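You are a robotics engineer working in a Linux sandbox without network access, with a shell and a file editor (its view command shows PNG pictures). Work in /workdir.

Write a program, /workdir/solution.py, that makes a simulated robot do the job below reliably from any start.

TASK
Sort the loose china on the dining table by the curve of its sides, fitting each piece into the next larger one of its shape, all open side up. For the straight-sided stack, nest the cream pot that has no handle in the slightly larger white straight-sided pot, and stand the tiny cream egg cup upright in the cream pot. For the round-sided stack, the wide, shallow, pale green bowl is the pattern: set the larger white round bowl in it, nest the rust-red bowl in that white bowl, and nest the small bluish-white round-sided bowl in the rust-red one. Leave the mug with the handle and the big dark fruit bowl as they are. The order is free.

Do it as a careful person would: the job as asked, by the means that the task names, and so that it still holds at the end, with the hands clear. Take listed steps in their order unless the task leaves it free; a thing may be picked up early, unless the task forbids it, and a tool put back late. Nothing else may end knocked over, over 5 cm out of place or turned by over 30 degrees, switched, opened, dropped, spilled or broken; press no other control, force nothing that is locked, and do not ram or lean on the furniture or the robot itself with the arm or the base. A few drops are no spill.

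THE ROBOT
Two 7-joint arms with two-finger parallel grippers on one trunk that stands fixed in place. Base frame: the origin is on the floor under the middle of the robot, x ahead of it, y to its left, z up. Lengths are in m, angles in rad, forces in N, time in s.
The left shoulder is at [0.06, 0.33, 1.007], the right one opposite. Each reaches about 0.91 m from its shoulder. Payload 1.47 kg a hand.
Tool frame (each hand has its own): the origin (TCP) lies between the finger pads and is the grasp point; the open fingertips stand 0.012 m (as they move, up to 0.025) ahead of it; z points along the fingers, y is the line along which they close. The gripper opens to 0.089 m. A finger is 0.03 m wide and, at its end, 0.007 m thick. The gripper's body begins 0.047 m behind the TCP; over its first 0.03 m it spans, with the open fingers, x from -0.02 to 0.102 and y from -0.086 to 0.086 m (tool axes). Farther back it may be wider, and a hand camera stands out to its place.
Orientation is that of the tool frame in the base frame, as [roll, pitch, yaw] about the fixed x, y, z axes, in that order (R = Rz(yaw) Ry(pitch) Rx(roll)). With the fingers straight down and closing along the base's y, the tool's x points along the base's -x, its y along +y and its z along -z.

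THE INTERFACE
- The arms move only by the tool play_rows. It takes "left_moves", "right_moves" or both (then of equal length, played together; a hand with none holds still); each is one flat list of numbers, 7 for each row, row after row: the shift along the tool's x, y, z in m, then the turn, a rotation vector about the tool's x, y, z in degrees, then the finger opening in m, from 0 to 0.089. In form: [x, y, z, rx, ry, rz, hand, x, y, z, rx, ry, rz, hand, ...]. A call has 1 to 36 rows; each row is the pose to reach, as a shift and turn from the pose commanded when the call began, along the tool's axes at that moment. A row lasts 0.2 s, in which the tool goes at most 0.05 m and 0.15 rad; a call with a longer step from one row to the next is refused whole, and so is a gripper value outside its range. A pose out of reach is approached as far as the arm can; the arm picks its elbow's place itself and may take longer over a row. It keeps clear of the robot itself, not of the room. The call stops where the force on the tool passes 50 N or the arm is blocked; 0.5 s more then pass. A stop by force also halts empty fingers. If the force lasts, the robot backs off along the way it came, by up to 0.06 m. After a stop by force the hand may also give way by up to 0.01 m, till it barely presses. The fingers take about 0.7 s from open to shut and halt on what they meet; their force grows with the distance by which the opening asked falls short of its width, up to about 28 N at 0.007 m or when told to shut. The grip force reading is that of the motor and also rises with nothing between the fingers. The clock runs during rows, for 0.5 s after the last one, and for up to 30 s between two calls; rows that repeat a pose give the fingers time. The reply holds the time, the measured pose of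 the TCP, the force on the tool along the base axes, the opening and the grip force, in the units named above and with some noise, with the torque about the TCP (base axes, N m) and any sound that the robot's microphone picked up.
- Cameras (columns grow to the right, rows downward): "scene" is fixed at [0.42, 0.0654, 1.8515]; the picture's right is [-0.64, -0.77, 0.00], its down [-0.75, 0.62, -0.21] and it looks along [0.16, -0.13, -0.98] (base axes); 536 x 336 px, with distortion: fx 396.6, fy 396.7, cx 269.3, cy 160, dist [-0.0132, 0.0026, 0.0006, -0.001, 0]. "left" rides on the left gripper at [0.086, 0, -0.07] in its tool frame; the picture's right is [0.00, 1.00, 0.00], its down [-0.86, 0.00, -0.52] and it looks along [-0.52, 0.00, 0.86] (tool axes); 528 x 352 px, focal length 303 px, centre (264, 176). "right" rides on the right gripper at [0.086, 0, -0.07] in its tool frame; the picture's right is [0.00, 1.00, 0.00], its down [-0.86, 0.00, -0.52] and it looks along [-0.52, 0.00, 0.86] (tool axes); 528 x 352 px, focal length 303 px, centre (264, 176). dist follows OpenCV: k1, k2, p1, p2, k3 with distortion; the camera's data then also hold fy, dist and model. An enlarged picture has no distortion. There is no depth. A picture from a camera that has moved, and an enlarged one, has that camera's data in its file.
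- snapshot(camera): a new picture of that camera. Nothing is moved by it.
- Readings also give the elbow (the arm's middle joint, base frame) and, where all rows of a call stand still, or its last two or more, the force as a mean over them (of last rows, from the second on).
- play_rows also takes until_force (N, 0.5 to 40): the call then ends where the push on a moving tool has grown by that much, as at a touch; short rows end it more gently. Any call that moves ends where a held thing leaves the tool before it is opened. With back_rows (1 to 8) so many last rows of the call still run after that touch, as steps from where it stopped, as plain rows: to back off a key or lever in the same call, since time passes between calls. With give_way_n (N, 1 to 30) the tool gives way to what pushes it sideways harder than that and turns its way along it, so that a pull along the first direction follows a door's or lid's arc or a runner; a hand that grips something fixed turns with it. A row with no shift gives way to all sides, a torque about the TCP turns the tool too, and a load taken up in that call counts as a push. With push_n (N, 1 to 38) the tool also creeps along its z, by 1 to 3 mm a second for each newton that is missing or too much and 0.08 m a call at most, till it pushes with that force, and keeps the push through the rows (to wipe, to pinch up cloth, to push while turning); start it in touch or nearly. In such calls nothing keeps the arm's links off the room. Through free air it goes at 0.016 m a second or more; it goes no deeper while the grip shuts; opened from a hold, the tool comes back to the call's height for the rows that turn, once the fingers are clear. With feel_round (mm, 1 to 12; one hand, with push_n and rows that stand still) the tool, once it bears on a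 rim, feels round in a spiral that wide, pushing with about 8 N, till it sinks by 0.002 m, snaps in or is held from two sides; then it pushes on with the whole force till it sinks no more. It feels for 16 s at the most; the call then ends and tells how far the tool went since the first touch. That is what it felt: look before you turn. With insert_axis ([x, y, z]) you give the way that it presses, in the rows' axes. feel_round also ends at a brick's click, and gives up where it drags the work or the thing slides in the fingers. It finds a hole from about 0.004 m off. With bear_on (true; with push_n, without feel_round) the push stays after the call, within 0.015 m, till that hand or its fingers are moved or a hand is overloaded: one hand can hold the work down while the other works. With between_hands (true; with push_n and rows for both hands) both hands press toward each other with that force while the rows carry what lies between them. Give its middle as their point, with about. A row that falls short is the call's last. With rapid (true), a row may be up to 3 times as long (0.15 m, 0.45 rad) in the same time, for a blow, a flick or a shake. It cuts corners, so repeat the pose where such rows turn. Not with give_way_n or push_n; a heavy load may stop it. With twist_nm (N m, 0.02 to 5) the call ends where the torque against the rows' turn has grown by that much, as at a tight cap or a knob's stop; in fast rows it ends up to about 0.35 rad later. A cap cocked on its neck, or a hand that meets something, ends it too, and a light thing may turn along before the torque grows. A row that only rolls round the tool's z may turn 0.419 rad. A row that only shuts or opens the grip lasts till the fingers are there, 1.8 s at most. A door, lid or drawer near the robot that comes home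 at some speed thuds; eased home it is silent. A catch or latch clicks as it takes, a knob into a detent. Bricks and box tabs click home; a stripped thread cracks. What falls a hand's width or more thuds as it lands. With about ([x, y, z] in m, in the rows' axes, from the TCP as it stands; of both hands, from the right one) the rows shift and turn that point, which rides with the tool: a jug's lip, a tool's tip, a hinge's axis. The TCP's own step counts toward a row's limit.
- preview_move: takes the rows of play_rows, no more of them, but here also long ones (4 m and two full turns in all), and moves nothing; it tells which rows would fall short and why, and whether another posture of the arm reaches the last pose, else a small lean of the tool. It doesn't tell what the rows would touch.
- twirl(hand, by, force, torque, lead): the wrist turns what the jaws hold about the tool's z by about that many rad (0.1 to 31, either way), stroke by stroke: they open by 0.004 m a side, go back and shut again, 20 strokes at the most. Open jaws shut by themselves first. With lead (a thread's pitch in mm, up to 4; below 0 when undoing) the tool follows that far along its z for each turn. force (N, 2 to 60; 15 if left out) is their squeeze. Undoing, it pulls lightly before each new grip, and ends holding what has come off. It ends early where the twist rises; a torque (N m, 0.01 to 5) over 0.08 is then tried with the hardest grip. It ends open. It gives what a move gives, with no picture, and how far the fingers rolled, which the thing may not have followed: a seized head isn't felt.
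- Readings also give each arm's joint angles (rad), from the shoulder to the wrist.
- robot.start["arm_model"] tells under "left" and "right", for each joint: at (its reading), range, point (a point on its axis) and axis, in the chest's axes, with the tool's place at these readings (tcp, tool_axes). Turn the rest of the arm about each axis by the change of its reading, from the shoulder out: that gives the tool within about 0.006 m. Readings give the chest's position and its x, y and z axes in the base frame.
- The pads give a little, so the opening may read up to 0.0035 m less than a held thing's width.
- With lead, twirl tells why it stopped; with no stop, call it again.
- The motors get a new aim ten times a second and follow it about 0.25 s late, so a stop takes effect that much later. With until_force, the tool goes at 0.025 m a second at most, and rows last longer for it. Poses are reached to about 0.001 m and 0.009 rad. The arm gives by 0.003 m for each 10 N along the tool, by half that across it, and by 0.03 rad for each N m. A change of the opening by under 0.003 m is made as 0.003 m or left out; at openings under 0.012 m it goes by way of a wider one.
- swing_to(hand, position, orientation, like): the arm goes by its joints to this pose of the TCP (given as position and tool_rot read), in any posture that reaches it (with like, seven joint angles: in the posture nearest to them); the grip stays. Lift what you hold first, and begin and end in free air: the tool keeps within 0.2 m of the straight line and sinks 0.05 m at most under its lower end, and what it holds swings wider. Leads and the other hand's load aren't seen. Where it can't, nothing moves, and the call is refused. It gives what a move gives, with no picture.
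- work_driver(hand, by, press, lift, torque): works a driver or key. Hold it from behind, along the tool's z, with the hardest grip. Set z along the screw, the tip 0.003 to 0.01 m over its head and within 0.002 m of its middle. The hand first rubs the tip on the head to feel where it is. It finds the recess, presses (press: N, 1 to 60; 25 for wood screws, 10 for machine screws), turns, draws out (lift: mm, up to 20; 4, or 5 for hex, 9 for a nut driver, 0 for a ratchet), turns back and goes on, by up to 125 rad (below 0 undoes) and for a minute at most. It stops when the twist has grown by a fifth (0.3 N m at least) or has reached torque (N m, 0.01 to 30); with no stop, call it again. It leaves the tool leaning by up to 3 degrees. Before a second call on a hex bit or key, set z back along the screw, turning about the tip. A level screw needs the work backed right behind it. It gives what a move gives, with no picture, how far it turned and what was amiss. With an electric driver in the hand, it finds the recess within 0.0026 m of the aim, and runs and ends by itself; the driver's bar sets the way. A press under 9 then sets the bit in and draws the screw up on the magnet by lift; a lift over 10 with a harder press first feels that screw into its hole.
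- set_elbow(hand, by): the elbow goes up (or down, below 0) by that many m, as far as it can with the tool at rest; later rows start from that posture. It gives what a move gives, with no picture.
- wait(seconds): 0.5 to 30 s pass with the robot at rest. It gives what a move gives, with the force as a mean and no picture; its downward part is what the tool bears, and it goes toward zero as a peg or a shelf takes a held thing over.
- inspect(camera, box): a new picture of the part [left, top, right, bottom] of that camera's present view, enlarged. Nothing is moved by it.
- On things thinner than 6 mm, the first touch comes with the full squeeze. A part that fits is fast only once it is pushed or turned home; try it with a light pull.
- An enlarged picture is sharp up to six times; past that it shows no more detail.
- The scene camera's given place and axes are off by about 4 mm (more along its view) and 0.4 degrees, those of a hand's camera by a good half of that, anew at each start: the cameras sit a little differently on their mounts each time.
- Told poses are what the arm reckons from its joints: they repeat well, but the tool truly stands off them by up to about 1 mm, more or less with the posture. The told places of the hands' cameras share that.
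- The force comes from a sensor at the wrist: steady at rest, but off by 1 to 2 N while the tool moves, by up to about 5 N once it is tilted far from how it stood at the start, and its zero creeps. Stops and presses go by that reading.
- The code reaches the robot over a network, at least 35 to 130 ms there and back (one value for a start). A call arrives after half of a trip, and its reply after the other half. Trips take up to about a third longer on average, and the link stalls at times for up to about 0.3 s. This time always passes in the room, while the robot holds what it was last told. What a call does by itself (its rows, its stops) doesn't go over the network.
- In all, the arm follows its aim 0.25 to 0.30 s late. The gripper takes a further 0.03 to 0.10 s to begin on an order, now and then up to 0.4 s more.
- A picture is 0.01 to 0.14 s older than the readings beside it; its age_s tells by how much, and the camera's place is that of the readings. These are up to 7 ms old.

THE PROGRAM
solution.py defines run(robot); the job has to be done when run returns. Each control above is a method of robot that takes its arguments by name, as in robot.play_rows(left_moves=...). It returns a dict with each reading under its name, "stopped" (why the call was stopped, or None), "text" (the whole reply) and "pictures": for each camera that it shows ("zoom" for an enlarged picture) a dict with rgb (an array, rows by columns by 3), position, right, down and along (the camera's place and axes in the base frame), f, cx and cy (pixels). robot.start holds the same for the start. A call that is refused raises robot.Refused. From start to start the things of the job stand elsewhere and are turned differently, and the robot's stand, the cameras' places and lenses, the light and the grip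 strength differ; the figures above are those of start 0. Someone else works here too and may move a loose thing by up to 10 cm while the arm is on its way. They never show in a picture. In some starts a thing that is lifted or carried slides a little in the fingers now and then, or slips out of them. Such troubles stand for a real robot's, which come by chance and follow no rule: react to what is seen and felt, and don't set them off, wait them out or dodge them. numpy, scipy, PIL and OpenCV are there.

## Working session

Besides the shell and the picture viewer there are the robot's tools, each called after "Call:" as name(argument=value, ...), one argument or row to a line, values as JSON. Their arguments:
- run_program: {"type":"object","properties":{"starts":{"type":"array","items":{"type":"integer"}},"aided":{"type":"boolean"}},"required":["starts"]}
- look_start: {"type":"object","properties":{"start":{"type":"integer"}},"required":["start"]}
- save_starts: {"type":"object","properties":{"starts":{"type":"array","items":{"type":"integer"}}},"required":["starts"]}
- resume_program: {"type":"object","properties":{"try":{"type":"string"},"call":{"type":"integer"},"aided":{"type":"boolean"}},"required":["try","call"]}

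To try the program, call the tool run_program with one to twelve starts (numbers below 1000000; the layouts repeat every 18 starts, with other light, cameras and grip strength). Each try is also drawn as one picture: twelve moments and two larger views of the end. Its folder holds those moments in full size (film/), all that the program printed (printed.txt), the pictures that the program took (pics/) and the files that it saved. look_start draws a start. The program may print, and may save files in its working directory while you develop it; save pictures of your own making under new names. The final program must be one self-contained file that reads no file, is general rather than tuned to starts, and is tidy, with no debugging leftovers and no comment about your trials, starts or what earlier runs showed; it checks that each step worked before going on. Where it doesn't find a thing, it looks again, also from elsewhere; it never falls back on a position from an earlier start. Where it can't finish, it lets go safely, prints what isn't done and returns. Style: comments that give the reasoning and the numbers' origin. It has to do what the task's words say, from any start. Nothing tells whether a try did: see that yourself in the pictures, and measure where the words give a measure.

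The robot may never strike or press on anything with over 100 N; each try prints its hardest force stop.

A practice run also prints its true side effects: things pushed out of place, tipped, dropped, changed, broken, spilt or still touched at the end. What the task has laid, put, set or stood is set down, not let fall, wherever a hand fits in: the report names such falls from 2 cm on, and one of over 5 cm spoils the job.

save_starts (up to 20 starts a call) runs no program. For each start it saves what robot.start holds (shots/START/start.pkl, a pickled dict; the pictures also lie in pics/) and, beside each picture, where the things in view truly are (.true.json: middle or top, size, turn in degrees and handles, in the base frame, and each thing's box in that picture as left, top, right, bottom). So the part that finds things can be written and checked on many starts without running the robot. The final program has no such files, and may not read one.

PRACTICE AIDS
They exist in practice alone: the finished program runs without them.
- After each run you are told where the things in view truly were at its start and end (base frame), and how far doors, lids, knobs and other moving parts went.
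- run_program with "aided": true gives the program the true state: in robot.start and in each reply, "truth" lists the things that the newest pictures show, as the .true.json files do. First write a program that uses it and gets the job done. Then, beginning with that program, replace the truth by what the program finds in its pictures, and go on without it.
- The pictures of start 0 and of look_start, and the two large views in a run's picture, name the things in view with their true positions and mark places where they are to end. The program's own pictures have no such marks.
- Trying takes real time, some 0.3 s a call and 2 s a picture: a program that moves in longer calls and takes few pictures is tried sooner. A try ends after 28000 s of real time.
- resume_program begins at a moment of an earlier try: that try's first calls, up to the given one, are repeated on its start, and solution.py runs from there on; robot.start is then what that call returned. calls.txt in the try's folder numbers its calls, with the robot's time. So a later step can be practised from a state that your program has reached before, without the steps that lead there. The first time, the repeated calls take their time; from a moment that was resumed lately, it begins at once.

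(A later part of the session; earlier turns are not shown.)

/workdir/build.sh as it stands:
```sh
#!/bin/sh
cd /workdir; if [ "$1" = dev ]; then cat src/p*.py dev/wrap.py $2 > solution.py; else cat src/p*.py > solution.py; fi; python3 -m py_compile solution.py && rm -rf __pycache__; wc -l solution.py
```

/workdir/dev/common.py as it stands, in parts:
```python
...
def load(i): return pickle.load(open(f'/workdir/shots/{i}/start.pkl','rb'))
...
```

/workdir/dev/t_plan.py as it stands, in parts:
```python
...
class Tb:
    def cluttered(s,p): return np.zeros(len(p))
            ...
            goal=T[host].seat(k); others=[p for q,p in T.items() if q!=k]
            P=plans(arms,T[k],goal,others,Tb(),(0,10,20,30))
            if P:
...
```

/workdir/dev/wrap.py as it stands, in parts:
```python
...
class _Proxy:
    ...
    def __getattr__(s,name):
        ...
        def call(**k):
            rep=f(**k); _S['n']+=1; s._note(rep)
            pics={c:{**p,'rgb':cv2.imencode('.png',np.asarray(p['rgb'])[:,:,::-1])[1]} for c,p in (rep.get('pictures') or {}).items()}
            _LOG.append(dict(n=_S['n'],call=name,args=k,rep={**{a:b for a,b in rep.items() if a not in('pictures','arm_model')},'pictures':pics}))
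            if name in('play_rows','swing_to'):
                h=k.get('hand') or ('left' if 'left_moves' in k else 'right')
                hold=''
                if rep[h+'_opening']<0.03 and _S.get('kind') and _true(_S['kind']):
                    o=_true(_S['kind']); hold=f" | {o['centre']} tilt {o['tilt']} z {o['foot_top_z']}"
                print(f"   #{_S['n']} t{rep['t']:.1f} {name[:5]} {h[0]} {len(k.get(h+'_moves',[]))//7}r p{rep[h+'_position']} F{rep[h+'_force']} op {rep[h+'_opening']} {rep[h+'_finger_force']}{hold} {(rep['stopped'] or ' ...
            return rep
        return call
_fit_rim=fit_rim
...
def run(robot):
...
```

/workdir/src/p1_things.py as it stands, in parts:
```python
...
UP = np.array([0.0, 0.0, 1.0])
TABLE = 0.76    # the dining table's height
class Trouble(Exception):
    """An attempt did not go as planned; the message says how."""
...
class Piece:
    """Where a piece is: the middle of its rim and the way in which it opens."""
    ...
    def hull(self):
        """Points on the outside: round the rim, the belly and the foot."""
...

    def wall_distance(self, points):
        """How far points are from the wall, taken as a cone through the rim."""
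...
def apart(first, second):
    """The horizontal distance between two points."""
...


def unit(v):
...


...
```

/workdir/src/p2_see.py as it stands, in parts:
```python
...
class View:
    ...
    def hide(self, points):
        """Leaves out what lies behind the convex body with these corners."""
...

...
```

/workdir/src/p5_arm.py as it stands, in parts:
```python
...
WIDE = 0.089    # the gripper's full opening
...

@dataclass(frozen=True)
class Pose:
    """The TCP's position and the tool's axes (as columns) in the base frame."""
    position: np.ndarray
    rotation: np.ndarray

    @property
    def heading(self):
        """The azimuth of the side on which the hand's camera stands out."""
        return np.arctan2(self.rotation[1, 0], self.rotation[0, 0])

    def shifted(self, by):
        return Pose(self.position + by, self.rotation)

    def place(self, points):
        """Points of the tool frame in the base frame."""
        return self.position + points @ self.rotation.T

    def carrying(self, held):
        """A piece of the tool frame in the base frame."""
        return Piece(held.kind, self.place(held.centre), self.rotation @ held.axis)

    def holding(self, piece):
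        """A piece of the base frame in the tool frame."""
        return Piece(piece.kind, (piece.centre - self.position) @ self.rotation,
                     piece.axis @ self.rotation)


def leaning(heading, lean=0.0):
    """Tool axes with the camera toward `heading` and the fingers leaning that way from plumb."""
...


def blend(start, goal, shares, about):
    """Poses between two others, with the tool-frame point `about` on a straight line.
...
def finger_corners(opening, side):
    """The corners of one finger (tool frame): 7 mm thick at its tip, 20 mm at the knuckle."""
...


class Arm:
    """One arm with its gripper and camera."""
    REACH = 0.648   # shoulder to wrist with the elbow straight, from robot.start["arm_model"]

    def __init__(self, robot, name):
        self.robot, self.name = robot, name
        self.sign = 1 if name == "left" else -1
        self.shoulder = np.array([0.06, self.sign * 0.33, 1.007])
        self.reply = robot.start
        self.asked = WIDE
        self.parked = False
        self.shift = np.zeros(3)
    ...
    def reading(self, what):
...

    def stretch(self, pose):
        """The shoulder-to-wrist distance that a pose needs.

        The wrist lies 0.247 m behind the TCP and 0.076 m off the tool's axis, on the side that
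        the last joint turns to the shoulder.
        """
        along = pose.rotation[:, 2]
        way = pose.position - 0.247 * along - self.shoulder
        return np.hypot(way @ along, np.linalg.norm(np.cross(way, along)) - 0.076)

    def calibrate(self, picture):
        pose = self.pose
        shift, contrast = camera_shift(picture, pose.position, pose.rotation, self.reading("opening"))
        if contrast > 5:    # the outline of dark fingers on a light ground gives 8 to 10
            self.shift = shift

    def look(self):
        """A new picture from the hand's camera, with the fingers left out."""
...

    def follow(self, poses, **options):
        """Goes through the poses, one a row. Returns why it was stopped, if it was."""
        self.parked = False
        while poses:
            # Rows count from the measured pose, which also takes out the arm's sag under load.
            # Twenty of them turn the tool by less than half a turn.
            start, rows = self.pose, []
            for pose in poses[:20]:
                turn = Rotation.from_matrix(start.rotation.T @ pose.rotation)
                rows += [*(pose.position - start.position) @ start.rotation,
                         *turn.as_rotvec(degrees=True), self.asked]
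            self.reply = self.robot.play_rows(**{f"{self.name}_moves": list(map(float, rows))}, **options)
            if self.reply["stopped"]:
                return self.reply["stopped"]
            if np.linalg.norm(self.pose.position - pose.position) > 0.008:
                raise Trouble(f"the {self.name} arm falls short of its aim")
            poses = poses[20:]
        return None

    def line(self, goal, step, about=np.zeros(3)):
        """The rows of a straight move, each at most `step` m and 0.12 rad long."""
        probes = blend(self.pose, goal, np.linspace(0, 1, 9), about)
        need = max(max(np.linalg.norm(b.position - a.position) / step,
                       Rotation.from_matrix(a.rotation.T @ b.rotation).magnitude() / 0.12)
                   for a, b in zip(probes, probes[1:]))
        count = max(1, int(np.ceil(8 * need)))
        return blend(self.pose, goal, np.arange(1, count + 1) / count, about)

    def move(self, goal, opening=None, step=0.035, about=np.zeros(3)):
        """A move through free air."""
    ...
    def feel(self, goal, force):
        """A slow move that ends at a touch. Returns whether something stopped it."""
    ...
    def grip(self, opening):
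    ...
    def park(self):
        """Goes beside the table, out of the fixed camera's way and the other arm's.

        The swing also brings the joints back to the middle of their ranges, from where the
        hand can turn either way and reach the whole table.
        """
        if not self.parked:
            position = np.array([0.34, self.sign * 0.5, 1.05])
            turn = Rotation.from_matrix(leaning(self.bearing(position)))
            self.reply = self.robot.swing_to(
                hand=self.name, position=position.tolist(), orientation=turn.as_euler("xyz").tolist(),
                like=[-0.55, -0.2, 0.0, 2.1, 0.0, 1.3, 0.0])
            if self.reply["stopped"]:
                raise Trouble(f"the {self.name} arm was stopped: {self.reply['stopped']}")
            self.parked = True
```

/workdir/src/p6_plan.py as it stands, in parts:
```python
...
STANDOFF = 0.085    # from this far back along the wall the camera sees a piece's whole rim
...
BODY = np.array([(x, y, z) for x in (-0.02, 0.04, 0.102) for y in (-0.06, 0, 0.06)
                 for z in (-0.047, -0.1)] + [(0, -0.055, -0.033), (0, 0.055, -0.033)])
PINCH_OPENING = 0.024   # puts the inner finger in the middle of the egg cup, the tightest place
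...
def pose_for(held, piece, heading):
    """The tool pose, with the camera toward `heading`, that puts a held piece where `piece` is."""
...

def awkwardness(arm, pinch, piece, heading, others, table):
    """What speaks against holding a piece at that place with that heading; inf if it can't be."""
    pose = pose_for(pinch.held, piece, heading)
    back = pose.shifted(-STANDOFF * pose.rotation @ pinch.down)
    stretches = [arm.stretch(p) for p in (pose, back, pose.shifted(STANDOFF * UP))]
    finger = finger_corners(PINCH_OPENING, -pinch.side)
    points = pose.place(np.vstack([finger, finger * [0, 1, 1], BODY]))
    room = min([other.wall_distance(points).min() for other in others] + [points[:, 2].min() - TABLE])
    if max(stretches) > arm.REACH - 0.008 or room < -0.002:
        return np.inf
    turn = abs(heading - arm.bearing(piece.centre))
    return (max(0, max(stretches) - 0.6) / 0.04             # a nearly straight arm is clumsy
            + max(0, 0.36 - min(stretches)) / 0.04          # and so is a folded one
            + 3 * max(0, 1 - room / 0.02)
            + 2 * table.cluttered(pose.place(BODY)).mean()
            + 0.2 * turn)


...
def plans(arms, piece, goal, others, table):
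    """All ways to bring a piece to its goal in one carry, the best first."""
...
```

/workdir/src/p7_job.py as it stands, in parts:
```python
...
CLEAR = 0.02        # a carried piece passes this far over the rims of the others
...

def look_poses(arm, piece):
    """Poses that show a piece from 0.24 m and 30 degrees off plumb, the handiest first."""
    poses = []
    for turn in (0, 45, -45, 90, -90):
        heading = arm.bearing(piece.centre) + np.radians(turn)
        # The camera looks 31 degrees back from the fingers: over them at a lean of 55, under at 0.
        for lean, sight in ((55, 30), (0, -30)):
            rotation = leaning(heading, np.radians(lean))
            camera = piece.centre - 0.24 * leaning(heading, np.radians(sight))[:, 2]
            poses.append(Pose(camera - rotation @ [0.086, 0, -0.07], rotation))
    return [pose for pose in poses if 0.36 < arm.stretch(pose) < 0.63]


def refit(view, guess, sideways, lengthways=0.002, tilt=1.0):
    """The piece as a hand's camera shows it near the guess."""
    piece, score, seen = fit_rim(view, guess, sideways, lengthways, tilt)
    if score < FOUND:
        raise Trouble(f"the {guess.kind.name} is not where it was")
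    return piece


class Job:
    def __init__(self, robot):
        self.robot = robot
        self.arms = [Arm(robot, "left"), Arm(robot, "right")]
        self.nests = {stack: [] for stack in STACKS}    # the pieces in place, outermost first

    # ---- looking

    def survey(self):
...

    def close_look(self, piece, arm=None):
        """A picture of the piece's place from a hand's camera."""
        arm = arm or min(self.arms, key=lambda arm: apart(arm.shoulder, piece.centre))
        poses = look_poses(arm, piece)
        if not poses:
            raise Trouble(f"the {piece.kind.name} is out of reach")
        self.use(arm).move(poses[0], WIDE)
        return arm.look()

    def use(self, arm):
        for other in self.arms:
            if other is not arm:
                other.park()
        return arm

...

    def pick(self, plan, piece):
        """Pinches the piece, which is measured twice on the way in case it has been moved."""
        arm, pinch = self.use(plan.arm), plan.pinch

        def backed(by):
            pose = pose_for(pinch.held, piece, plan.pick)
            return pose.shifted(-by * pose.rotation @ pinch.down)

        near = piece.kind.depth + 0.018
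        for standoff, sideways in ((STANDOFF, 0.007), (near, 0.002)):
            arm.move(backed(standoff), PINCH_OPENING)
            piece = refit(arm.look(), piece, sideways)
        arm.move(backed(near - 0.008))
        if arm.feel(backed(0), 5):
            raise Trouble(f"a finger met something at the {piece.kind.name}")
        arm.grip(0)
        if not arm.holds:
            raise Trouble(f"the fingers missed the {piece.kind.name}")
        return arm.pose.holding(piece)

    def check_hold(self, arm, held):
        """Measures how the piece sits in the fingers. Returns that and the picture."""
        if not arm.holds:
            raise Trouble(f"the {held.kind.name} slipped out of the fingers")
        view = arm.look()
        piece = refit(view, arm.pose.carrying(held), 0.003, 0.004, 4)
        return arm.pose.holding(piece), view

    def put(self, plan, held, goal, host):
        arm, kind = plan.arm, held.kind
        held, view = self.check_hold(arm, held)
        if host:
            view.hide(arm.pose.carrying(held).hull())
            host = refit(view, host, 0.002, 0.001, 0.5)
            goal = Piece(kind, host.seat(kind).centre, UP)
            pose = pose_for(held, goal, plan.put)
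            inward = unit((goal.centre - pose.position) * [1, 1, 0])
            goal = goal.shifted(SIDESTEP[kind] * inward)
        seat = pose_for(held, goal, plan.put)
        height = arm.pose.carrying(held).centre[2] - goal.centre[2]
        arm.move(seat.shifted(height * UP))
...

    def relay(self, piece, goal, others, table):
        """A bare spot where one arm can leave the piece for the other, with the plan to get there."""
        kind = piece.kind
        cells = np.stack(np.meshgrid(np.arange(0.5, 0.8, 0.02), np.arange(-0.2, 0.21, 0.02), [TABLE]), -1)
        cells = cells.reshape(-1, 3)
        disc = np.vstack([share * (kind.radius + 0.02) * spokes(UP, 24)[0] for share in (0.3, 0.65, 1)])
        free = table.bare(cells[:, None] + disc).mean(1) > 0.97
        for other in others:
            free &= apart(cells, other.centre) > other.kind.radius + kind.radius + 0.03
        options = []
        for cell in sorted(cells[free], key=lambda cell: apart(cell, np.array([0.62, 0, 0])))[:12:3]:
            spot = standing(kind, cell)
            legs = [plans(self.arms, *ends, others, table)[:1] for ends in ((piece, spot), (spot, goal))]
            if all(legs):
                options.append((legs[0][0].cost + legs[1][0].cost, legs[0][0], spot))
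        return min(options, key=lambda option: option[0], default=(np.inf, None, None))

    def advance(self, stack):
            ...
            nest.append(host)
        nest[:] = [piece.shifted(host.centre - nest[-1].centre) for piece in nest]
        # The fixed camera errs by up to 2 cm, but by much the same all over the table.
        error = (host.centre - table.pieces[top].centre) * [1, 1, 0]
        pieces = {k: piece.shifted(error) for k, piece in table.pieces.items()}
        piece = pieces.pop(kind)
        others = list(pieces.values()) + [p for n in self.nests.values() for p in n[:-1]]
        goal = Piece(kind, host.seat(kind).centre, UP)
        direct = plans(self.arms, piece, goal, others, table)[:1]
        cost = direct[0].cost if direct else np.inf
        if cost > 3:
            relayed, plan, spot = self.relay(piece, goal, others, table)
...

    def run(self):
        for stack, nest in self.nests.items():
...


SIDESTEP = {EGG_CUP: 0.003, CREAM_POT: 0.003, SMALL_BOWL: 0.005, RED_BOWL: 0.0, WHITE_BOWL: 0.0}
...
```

```bash
cd /workdir; python3 - <<'EOF'
s=open('src/p5_arm.py').read()
a=s.index('    def stretch(self, pose):'); b=s.index('    def calibrate')
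s=s[:a]+'''    def strain(self, pose):
        """How awkward a pose is for the arm: 0 if easy, about 1 near a limit, inf beyond it.

        The lengths come from robot.start["arm_model"]. The wrist lies 0.247 m behind the TCP
        and 0.076 m off the tool's axis, toward the shoulder. The upper arm is 0.298 m long, and
        the forearm 0.351 m, with its axis 0.22 rad under the line from the elbow to the wrist.
        """
        along = pose.rotation[:, 2]
        way = pose.position - 0.247 * along - self.shoulder
        way -= 0.076 * unit(way - (way @ along) * along)
        span = np.linalg.norm(way)
        if not 0.2 < span < 0.64:
            return np.inf
        dip = np.arccos((span ** 2 + 0.351 ** 2 - 0.298 ** 2) / (2 * span * 0.351)) + 0.22
        bend = np.arccos(along @ way / span) - dip
        if bend < 0.2:      # past straight, the wrist flips over and the arm loses its reach
            return np.inf
        return max(0, span - 0.6) / 0.04 + max(0, 0.5 - bend) / 0.3

'''+s[b:]
s=s.replace('''    REACH = 0.648   # shoulder to wrist with the elbow straight, from robot.start["arm_model"]
''','')
a=s.index('    def follow(self'); b=s.index('    def line(self')
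s=s[:a]+'''    def rows(self, poses):
        """The poses as the robot's rows. These count from the measured pose, not the commanded
        one, which takes out the arm's sag under a load."""
        start, rows = self.pose, []
        for pose in poses:
            turn = Rotation.from_matrix(start.rotation.T @ pose.rotation)
            rows += [*(pose.position - start.position) @ start.rotation,
                     *turn.as_rotvec(degrees=True), self.asked]
        return {f"{self.name}_moves": [float(number) for number in rows]}

    def can_pass(self, stations):
        """Whether the joints can take the tool from here through all these poses."""
        poses = []
        for start, goal in zip([self.pose] + stations, stations):
            poses += blend(start, goal, np.linspace(0.25, 1, 4), np.zeros(3))
        return "fall short" not in self.robot.preview_move(**self.rows(poses))["text"]

    def follow(self, poses, **options):
        """Goes through the poses, one a row. Returns why it was stopped, if it was."""
        self.parked = False
        for first in range(0, len(poses), 24):      # 24 rows make less than half a turn
            part = poses[first:first + 24]
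            self.reply = self.robot.play_rows(**self.rows(part), **options)
            if self.reply["stopped"]:
                return self.reply["stopped"]
            if np.linalg.norm(self.pose.position - part[-1].position) > 0.008:
                raise Trouble(f"the {self.name} arm falls short of its aim")
        return None

'''+s[b:]
s=s.replace('''        The swing also brings the joints back to the middle of their ranges, from where the
        hand can turn either way and reach the whole table.''','''        The swing also sets the posture. With the elbow out and the second joint positive, the
        arm can stretch to any part of the table without its first joint meeting a stop.''')
s=s.replace("np.array([0.34, self.sign * 0.5, 1.05])","np.array([0.38, self.sign * 0.58, 1.03])").replace("like=[-0.55, -0.2, 0.0, 2.1, 0.0, 1.3, 0.0]","like=[-2.2, 0.5, 1.6, 2.0, -0.5, 1.3, 0.2]")
open('src/p5_arm.py','w').write(s)

s=open('src/p6_plan.py').read()
a=s.index('def awkwardness'); b=s.index('@dataclass(frozen=True)\nclass Plan')
s=s[:a]+'''def awkwardness(arm, pinch, piece, heading, others, table):
    """What speaks against holding a piece at that place with that heading; inf if it can't be."""
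    pose = pose_for(pinch.held, piece, heading)
    strain = max(arm.strain(p) for p in (pose, pinch.backed(pose), pose.shifted(STANDOFF * UP)))
    if strain == np.inf:
        return np.inf
    finger = finger_corners(PINCH_OPENING, -pinch.side)
    points = pose.place(np.vstack([finger, finger * [0, 1, 1], BODY]))
    room = min([other.wall_distance(points).min() for other in others] + [points[:, 2].min() - TABLE])
    if room < -0.002:
        return np.inf
    return (strain + 3 * max(0, 1 - room / 0.02) + 2 * table.cluttered(pose.place(BODY)).mean()
            + 0.2 * abs(heading - arm.bearing(piece.centre)))


'''+s[b:]
s=s.replace('''    @property
    def held(self):''','''    def backed(self, pose, by=STANDOFF):
        """The pose drawn back up the wall."""
        return pose.shifted(-by * pose.rotation @ self.down)

    @property
    def held(self):''')
s+='''

def look_poses(arm, piece):
    """Poses that show a piece in the middle of the picture from 0.23 m, the best first.

    A view about 30 degrees off plumb shows both where the rim is and how it is tilted.
    """
    bearing, rated = arm.bearing(piece.centre), []
    for lean in np.radians([0, 15, 30, 45]):
        for turn in np.radians([0, 45, -45, 90, -90]):
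            rotation = leaning(bearing, lean) @ Rotation.from_rotvec([0, 0, turn]).as_matrix()
            sight = rotation @ unit(np.array([-0.4, 0, 0.9]))   # just over the fingertips
            pose = Pose(piece.centre - 0.23 * sight - rotation @ [0.086, 0, -0.07], rotation)
            rated.append((arm.strain(pose) + 3 * abs(np.arccos(-sight[2]) - np.radians(30)), pose))
    return [pose for cost, pose in sorted(rated, key=lambda pair: pair[0]) if cost < np.inf]
'''
open('src/p6_plan.py','w').write(s)

s=open('src/p7_job.py').read()
a=s.index('def look_poses'); b=s.index('def refit')
s=s[:a]+s[b:]
a=s.index('    def close_look'); b=s.index('    def use(')
s=s[:a]+'''    def close_look(self, piece, arm=None):
        """A picture of the piece's place from a hand's camera."""
        arm = arm or min(self.arms, key=lambda arm: apart(arm.shoulder, piece.centre))
        for pose in look_poses(arm, piece)[:4]:
            if arm.can_pass([pose]):
                self.use(arm).move(pose, WIDE)
                return arm.look()
        raise Trouble(f"the {piece.kind.name} is out of reach")

'''+s[b:]
a=s.index('    def pick('); b=s.index('    def relay(')
s=s[:a]+'''    def pick(self, plan, piece):
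        """Pinches the piece, which is measured twice on the way in case it has been moved."""
        arm, pinch = self.use(plan.arm), plan.pinch
        near = piece.kind.depth + 0.018
        for standoff, sideways in ((STANDOFF, 0.007), (near, 0.002)):
            arm.move(pinch.backed(pose_for(pinch.held, piece, plan.pick), standoff), PINCH_OPENING)
            piece = refit(arm.look(), piece, sideways)
        pose = pose_for(pinch.held, piece, plan.pick)
        arm.move(pinch.backed(pose, near - 0.008))
        if arm.feel(pose, 5):
            raise Trouble(f"a finger met something at the {piece.kind.name}")
        arm.grip(0)
        if not arm.holds:
            raise Trouble(f"the fingers missed the {piece.kind.name}")
        return piece

    def check_hold(self, arm):
        """Measures how the piece sits in the fingers. Returns the picture."""
        if not arm.holds:
            raise Trouble(f"the {self.held.kind.name} slipped out of the fingers")
        view = arm.look()
        self.held = arm.pose.holding(refit(view, arm.pose.carrying(self.held), 0.003, 0.004, 4))
        return view

    def carry(self, arm, goal, heading, others):
        """Takes the held piece, level, to above its goal, just clear of what is on the way."""
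        held = self.held
        start = arm.pose.carrying(held)
        height = clear_height(start, goal, others)
        for place, way in ((start, arm.pose.heading), (goal, heading)):
            above = Piece(held.kind, np.r_[place.centre[:2], height], UP)
            arm.move(pose_for(held, above, way), step=0.025, about=held.centre)

    def lower(self, arm, goal, heading):
        """Lowers the held piece till it touches. Returns how far that is above its goal."""
        seat = pose_for(self.held, goal, heading)
        arm.move(seat.shifted((arm.pose.carrying(self.held).centre[2] - goal.centre[2]) * UP))
        arm.feel(seat.shifted(-0.006 * UP), 3)
        return arm.pose.position[2] - seat.position[2]

    def let_go(self, plan):
        arm = plan.arm
        arm.grip(arm.reading("opening") + 0.009)
        arm.move(plan.pinch.backed(arm.pose), step=0.012)

    def put(self, plan, goal, host):
        arm, kind = plan.arm, goal.kind
        view = self.check_hold(arm)
        if host:
            view.hide(arm.pose.carrying(self.held).hull())
            host = refit(view, host, 0.002, 0.001, 0.5)
            goal = Piece(kind, host.seat(kind).centre, UP)
            inward = unit((goal.centre - pose_for(self.held, goal, plan.put).position) * [1, 1, 0])
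            goal = goal.shifted(SIDESTEP[kind] * inward)
        gap = self.lower(arm, goal, plan.put)
        if not arm.holds:
            raise Trouble(f"the {kind.name} slipped out of the fingers")
        if gap > 0.016:
            raise Trouble(f"the {kind.name} does not go down into its place")
        self.let_go(plan)

    def transfer(self, plan, piece, goal, host, others):
        arm = plan.arm
        piece = self.pick(plan, piece)
        self.held = arm.pose.holding(piece)
        try:
            arm.move(arm.pose.shifted(0.02 * UP), step=0.01)
            self.check_hold(arm)
            self.carry(arm, goal, plan.put, others)
            self.put(plan, goal, host)
        except Trouble as trouble:
            if arm.holds:
                print(f"Putting it back: {trouble}.")
                self.carry(arm, piece, plan.pick, others)
                self.lower(arm, piece, plan.pick)
                self.let_go(plan)
            raise

    def first_passable(self, options, piece, goal, others):
        """The best of the plans that the arm's joints can carry out from their present posture."""
        for plan in options[:6]:
            pick, put = (pose_for(plan.pinch.held, *end) for end in ((piece, plan.pick), (goal, plan.put)))
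            height = clear_height(piece, goal, others)
            stations = [plan.pinch.backed(pick), pick, pick.shifted((height - piece.centre[2]) * UP),
                        put.shifted((height - goal.centre[2]) * UP), put, plan.pinch.backed(put)]
            if plan.arm.can_pass(stations):
                return plan
            print("  rejected", plan.arm.name, plan.pinch.side, plan.pinch.slant, plan.cost)
        raise Trouble(f"no arm can bring the {piece.kind.name} to its place")

'''+s[b:]
s=s.replace('''            legs = [plans(self.arms, *ends, others, table)[:1] for ends in ((piece, spot), (spot, goal))]
            if all(legs):
                options.append((legs[0][0].cost + legs[1][0].cost, legs[0][0], spot))''','''            legs = [plans(self.arms, *ends, others, table) for ends in ((piece, spot), (spot, goal))]
            if all(legs):
                options.append((legs[0][0].cost + legs[1][0].cost, legs[0], spot))''')
a=s.index('        direct = plans('); b=s.index('    def run(self)')
s=s[:a]+'''        options = plans(self.arms, piece, goal, others, table)
        cost = options[0].cost if options else np.inf
        if cost > 3:
            relayed, first_legs, spot = self.relay(piece, goal, others, table)
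            if relayed + 2 < cost:
                plan = self.first_passable(first_legs, piece, spot, others)
                print(f"The {plan.arm.name} arm leaves the {kind.name} for the other one.")
                self.transfer(plan, piece, spot, None, others)
                return
        plan = self.first_passable(options, piece, goal, others)
        print(f"The {plan.arm.name} arm sets the {kind.name} in the {top.name}.")
        self.transfer(plan, piece, goal, host, others)
        nest.append(refit(self.close_look(goal, plan.arm), goal, 0.004, 0.003, 3))

    def recover(self):
        for arm in self.arms:
            if not arm.parked and not arm.holds:
                arm.grip(PINCH_OPENING)
                arm.move(arm.pose.shifted(max(0, TABLE + 0.16 - arm.pose.position[2]) * UP), step=0.012)

'''+s[b:]
s=s.replace('''class Job:''','''def clear_height(piece, goal, others):
    """How high a piece's rim must be to pass over all that stands along the way to its goal."""
    way = np.linspace(piece.centre, goal.centre, 30)
    rims = [other.centre[2] for other in others
            if apart(way, other.centre).min() < other.kind.radius + piece.kind.radius + 0.03]
    return max(rims + [TABLE]) + CLEAR + piece.kind.height


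class Job:''')
s=s.replace('''outermost first

''','''outermost first
        self.held = None                                # the gripped piece, in the tool frame

''')
open('src/p7_job.py','w').write(s)
s=open('dev/wrap.py').read()
s=s.replace("op {rep[h+'_opening']}","q{np.round(rep[h+'_joint angles'],1).tolist()} op {rep[h+'_opening']}")
s=s.replace("            return rep\n","            if name=='preview_move' and 'fall short' in rep['text']: print('   preview',rep['text'][:300])\n            return rep\n")
open('dev/wrap.py','w').write(s)
EOF
./build.sh dev; cd dev; sed -i 's/,Tb(),(0,10,20,30))/,Tb())/' t_plan.py; python3 t_plan.py
```

```text
1000 solution.py
[[ 1.  0.  0.]
 [ 0. -1. -0.]
 [ 0.  0. -1.]] [[ 0.88 -0.    0.48]
 [ 0.   -1.   -0.  ]
 [ 0.48  0.   -0.88]]
 0 | cream r s+1 b 0    0   80 c0.4 | egg c r s+1 b 0    0   80 c1.0 | white l s+1 b 0   50   60 c0.4 | rust- l s+1 b 0    0   80 c0.3 | small r s-1 b30  -80  -50 c5.1  1.6
 1 | cream r s-1 b10    0  -50 c2.2 | egg c r s+1 b15  -30   20 c2.8 | white r s+1 b20    0   60 c3.6 | rust- l s+1 b25  -20   50 c4.2 | small r s-1 b30  -10  -50 c5.0  1.6
 2 | cream r s+1 b15  -20   40 c2.9 | egg c r s+1 b20  -20   20 c3.3 | white l s+1 b 0   70   60 c0.5 | rust- l s+1 b 0    0   80 c0.3 | small r s-1 b30    0  -50 c4.8  1.8
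 3 | cream r s+1 b15  -10   40 c2.7 | egg c r s+1 b20  -10   20 c3.1 | white l s+1 b 0   70   60 c0.5 | rust- l s+1 b 0    0   80 c0.3 | small r s-1 b30    0  -50 c4.8  1.7
 4 | cream l s+1 b 0    0   80 c0.8 | egg c l s+1 b 5    0   50 c1.8 | white l s+1 b 0   20   50 c0.2 | rust- l s+1 b 0    0   60 c0.2 | small none                     1.8
 5 | cream r s+1 b 0    0   80 c0.5 | egg c r s+1 b 0    0   80 c1.2 | white l s+1 b 0   60   60 c0.4 | rust- l s+1 b 0    0   80 c0.3 | small r s-1 b30    0  -50 c4.9  1.8
 6 | cream r s-1 b 0    0  -80 c0.7 | egg c r s+1 b 0    0   90 c1.3 | white l s+1 b 0   40   60 c0.3 | rust- l s+1 b 0    0   80 c0.3 | small r s-1 b30    0  -50 c4.9  1.8
 7 | cream r s+1 b10    0   50 c2.3 | egg c r s+1 b15    0   20 c2.8 | white l s+1 b 0   70   60 c0.5 | rust- l s+1 b 0    0   80 c0.3 | small r s-1 b30   10  -50 c4.9  1.5
 8 | cream r s-1 b15    0  -40 c2.7 | egg c r s-1 b15   20  -30 c3.0 | white r s+1 b 0    0   90 c0.7 | rust- l s+1 b 0    0   90 c1.0 | small r s-1 b10  -30  -70 c2.5  1.5
 9 | cream r s+1 b 0    0   80 c0.5 | egg c r s+1 b 0    0   80 c1.1 | white l s+1 b 0   70   60 c0.5 | rust- l s+1 b 0    0   80 c0.3 | small r s-1 b30    0  -50 c4.8  1.6
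10 | cream r s+1 b20  -20   30 c3.4 | egg c r s-1 b20   10  -20 c3.6 | white l s+1 b 0   30   50 c0.3 | rust- l s+1 b 0    0   60 c0.2 | small none                     1.5
11 | cream r s+1 b15    0   40 c2.9 | egg c r s+1 b20  -10   20 c3.4 | white l s+1 b 0   40   50 c0.3 | rust- l s+1 b 0    0   60 c0.2 | small l s-1 b30  -50    0 c4.7  1.5
12 | cream r s+1 b 0    0   90 c1.3 | egg c r s+1 b15    0   20 c2.5 | white l s+1 b20   60   60 c4.1 | rust- l s+1 b15    0   60 c3.0 | small none                     1.4
13 | cream r s-1 b 0    0  -80 c0.6 | egg c r s+1 b 0    0   80 c1.2 | white l s+1 b 0   70   60 c0.5 | rust- l s+1 b 0    0   80 c0.3 | small r s-1 b30  -80  -50 c5.1  1.6
14 | cream r s+1 b 5    0   70 c1.9 | egg c r s+1 b15  -30   20 c2.7 | white l s+1 b 0   90   70 c1.1 | rust- l s+1 b 0    0   90 c0.5 | small r s-1 b20  -10  -50 c3.7  1.7
15 | cream l s+1 b20  -20   30 c3.5 | egg c l s-1 b25   50  -20 c4.0 | white l s+1 b 0   40   50 c0.3 | rust- l s+1 b 0    0   60 c0.2 | small none                     1.6
16 | cream r s+1 b 5    0   70 c1.8 | egg c r s+1 b15    0   20 c2.6 | white l s+1 b 0   70   60 c0.5 | rust- l s+1 b 0    0   80 c0.3 | small r s-1 b30    0  -50 c4.8  1.6
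17 | cream r s-1 b 0    0  -80 c0.5 | egg c r s-1 b 0    0  -80 c1.1 | white r s+1 b 0    0   90 c0.7 | rust- l s+1 b 0    0   90 c1.0 | small r s-1 b10  -60  -70 c2.6  1.7
```

Call:
run_program(
  starts=[0],
  aided=true,
)

```text
start 0: the program ran to its end; ended at 197 s after 163 calls; force stops 0; side effects: none; picture: runs/012_start0/film.png
truly, at the start (base frame, m): sugar pot middle [0.532, 0.029, 0.788], turned -95.0 degrees; sugar basin1 top [0.748, -0.105, 0.765], turned 8.0 degrees; egg cup middle [0.53, -0.059, 0.784], turned 4.0 degrees; counter sugar top [0.532, 0.029, 0.765], turned -95.0 degrees; cereal bowl middle [0.589, -0.204, 0.788], turned 11.0 degrees; pasta bowl4 top [0.81, 0.11, 0.767], turned 90.0 degrees; soup bowl middle [0.597, 0.2, 0.791], turned 77.0 degrees; cereal bowl4 top [0.589, -0.204, 0.767], turned 11.0 degrees; dessert dish middle [0.834, -0.292, 0.783], turned 1.0 degrees; soup bowl3 top [0.597, 0.2, 0.767], turned 77.0 degrees
truly, at the end (base frame, m): sugar pot middle [0.742, -0.109, 0.793], turned -55.0 degrees; sugar basin1 top [0.746, -0.106, 0.765], turned 8.0 degrees; egg cup middle [0.746, -0.108, 0.794], turned -77.0 degrees; counter sugar top [0.742, -0.109, 0.77], turned -55.0 degrees; cereal bowl middle [0.81, 0.11, 0.795], turned 39.0 degrees; pasta bowl4 top [0.81, 0.11, 0.767], turned 90.0 degrees; soup bowl middle [0.809, 0.111, 0.805], turned 162.0 degrees; cereal bowl4 top [0.81, 0.11, 0.774], turned 39.0 degrees; dessert dish middle [0.834, -0.292, 0.783], turned 1.0 degrees; soup bowl3 top [0.809, 0.111, 0.781], turned 162.0 degrees; napkin middle [0.679, -0.448, 0.761], its own corners [[0.818, -0.585, 0.761], [0.808, -0.31, 0.762], [0.541, -0.311, 0.766], [0.541, -0.589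, 0.761]], 99% lying open; napkin middle [0.697, 0.453, 0.761], its own corners [[0.867, 0.32, 0.762], [0.833, 0.6, 0.764], [0.547, 0.575, 0.761], [0.58, 0.296, 0.761]], 100% lying open
truly, parts that move: right dining table drawer slides from 0 (shut) to 605 (open) mm: 0 at the start, 0 to 0 on the way, 0 at the end; left dining table drawer slides from 0 (shut) to 605 (open) mm: 0 at the start, 0 to 0 on the way, 0 at the end
.0244 0.1 | [0.809, 0.111, 0.805] tilt 0 z [0.774, 0.835] 
     fit #145 egg cup at [ 0.743 -0.112  0.823] moved [-1.2 -1.2  0.1] tilt 0.1 score 0.79 seen 1.00 err [-2.6 -4.1  4.5] true tilt 0
     fit #146 rust-red bowl at [0.812 0.106 0.824] moved [-2.7 -1.2  2.8] tilt 1.6 score 0.64 seen 1.00 err [  3.6  -4.8 -11.7] true tilt 0
     fit #147 small bluish-white bowl at [ 0.832 -0.296  0.806] moved [ 2.2 -1.5 -0.2] tilt 0.3 score 0.68 seen 1.00 err [-1.5 -4.5 -0.2] true tilt 0
Trying again: the white bowl is not to be seen.
     fit #149 egg cup at [ 0.743 -0.112  0.822] moved [-1.1  1.2 -0.1] tilt 0.0 score 0.79 seen 1.00 err [-2.6 -4.2  4.3] true tilt 0
     fit #150 rust-red bowl at [0.812 0.106 0.824] moved [-0.2 -1.3  2.5] tilt 1.7 score 0.64 seen 1.00 err [  3.6  -5.1 -12. ] true tilt 0
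     fit #151 small bluish-white bowl at [ 0.832 -0.296  0.806] moved [ 2.1 -1.6 -0.1] tilt 0.2 score 0.68 seen 1.00 err [-1.6 -4.5 -0.1] true tilt 0
Trying again: the white bowl is not to be seen.
     fit #153 egg cup at [ 0.743 -0.112  0.822] moved [-1.1  1.2 -0. ] tilt 0.1 score 0.79 seen 1.00 err [-2.5 -4.2  4.3] true tilt 0
     fit #154 rust-red bowl at [0.812 0.106 0.823] moved [-2.8 -1.3  1.9] tilt 1.1 score 0.62 seen 1.00 err [  3.2  -5.1 -12.6] true tilt 0
     fit #155 small bluish-white bowl at [ 0.832 -0.296  0.806] moved [ 2.2  1.  -0.3] tilt 0.2 score 0.68 seen 1.00 err [-1.5 -4.5 -0.3] true tilt 0
Trying again: the white bowl is not to be seen.
     fit #157 egg cup at [ 0.743 -0.112  0.822] moved [-1.2  1.2  0. ] tilt 0.1 score 0.79 seen 1.00 err [-2.6 -4.2  4.4] true tilt 0
     fit #158 rust-red bowl at [0.812 0.106 0.823] moved [-0.2 -1.3  2.4] tilt 1.7 score 0.64 seen 1.00 err [  3.7  -5.1 -12.1] true tilt 0
     fit #159 small bluish-white bowl at [ 0.833 -0.296  0.806] moved [ 2.3  1.  -0.3] tilt 0.2 score 0.67 seen 1.00 err [-1.4 -4.5 -0.3] true tilt 0
Trying again: the white bowl is not to be seen.
     fit #161 egg cup at [ 0.743 -0.112  0.822] moved [-1.1  1.2 -0.1] tilt 0.1 score 0.79 seen 1.00 err [-2.6 -4.1  4.3] true tilt 0
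     fit #162 rust-red bowl at [0.812 0.106 0.824] moved [-0.2  1.   3. ] tilt 1.9 score 0.64 seen 1.00 err [  3.7  -5.4 -11.5] true tilt 0
     fit #163 small bluish-white bowl at [ 0.832 -0.296  0.806] moved [ 2.2 -1.5 -0.2] tilt 0.3 score 0.68 seen 1.00 err [-1.5 -4.5 -0.2] true tilt 0
Trying again: the white bowl is not to be seen.
robot t 189.2 calls 163 cpu 30 real 337
```

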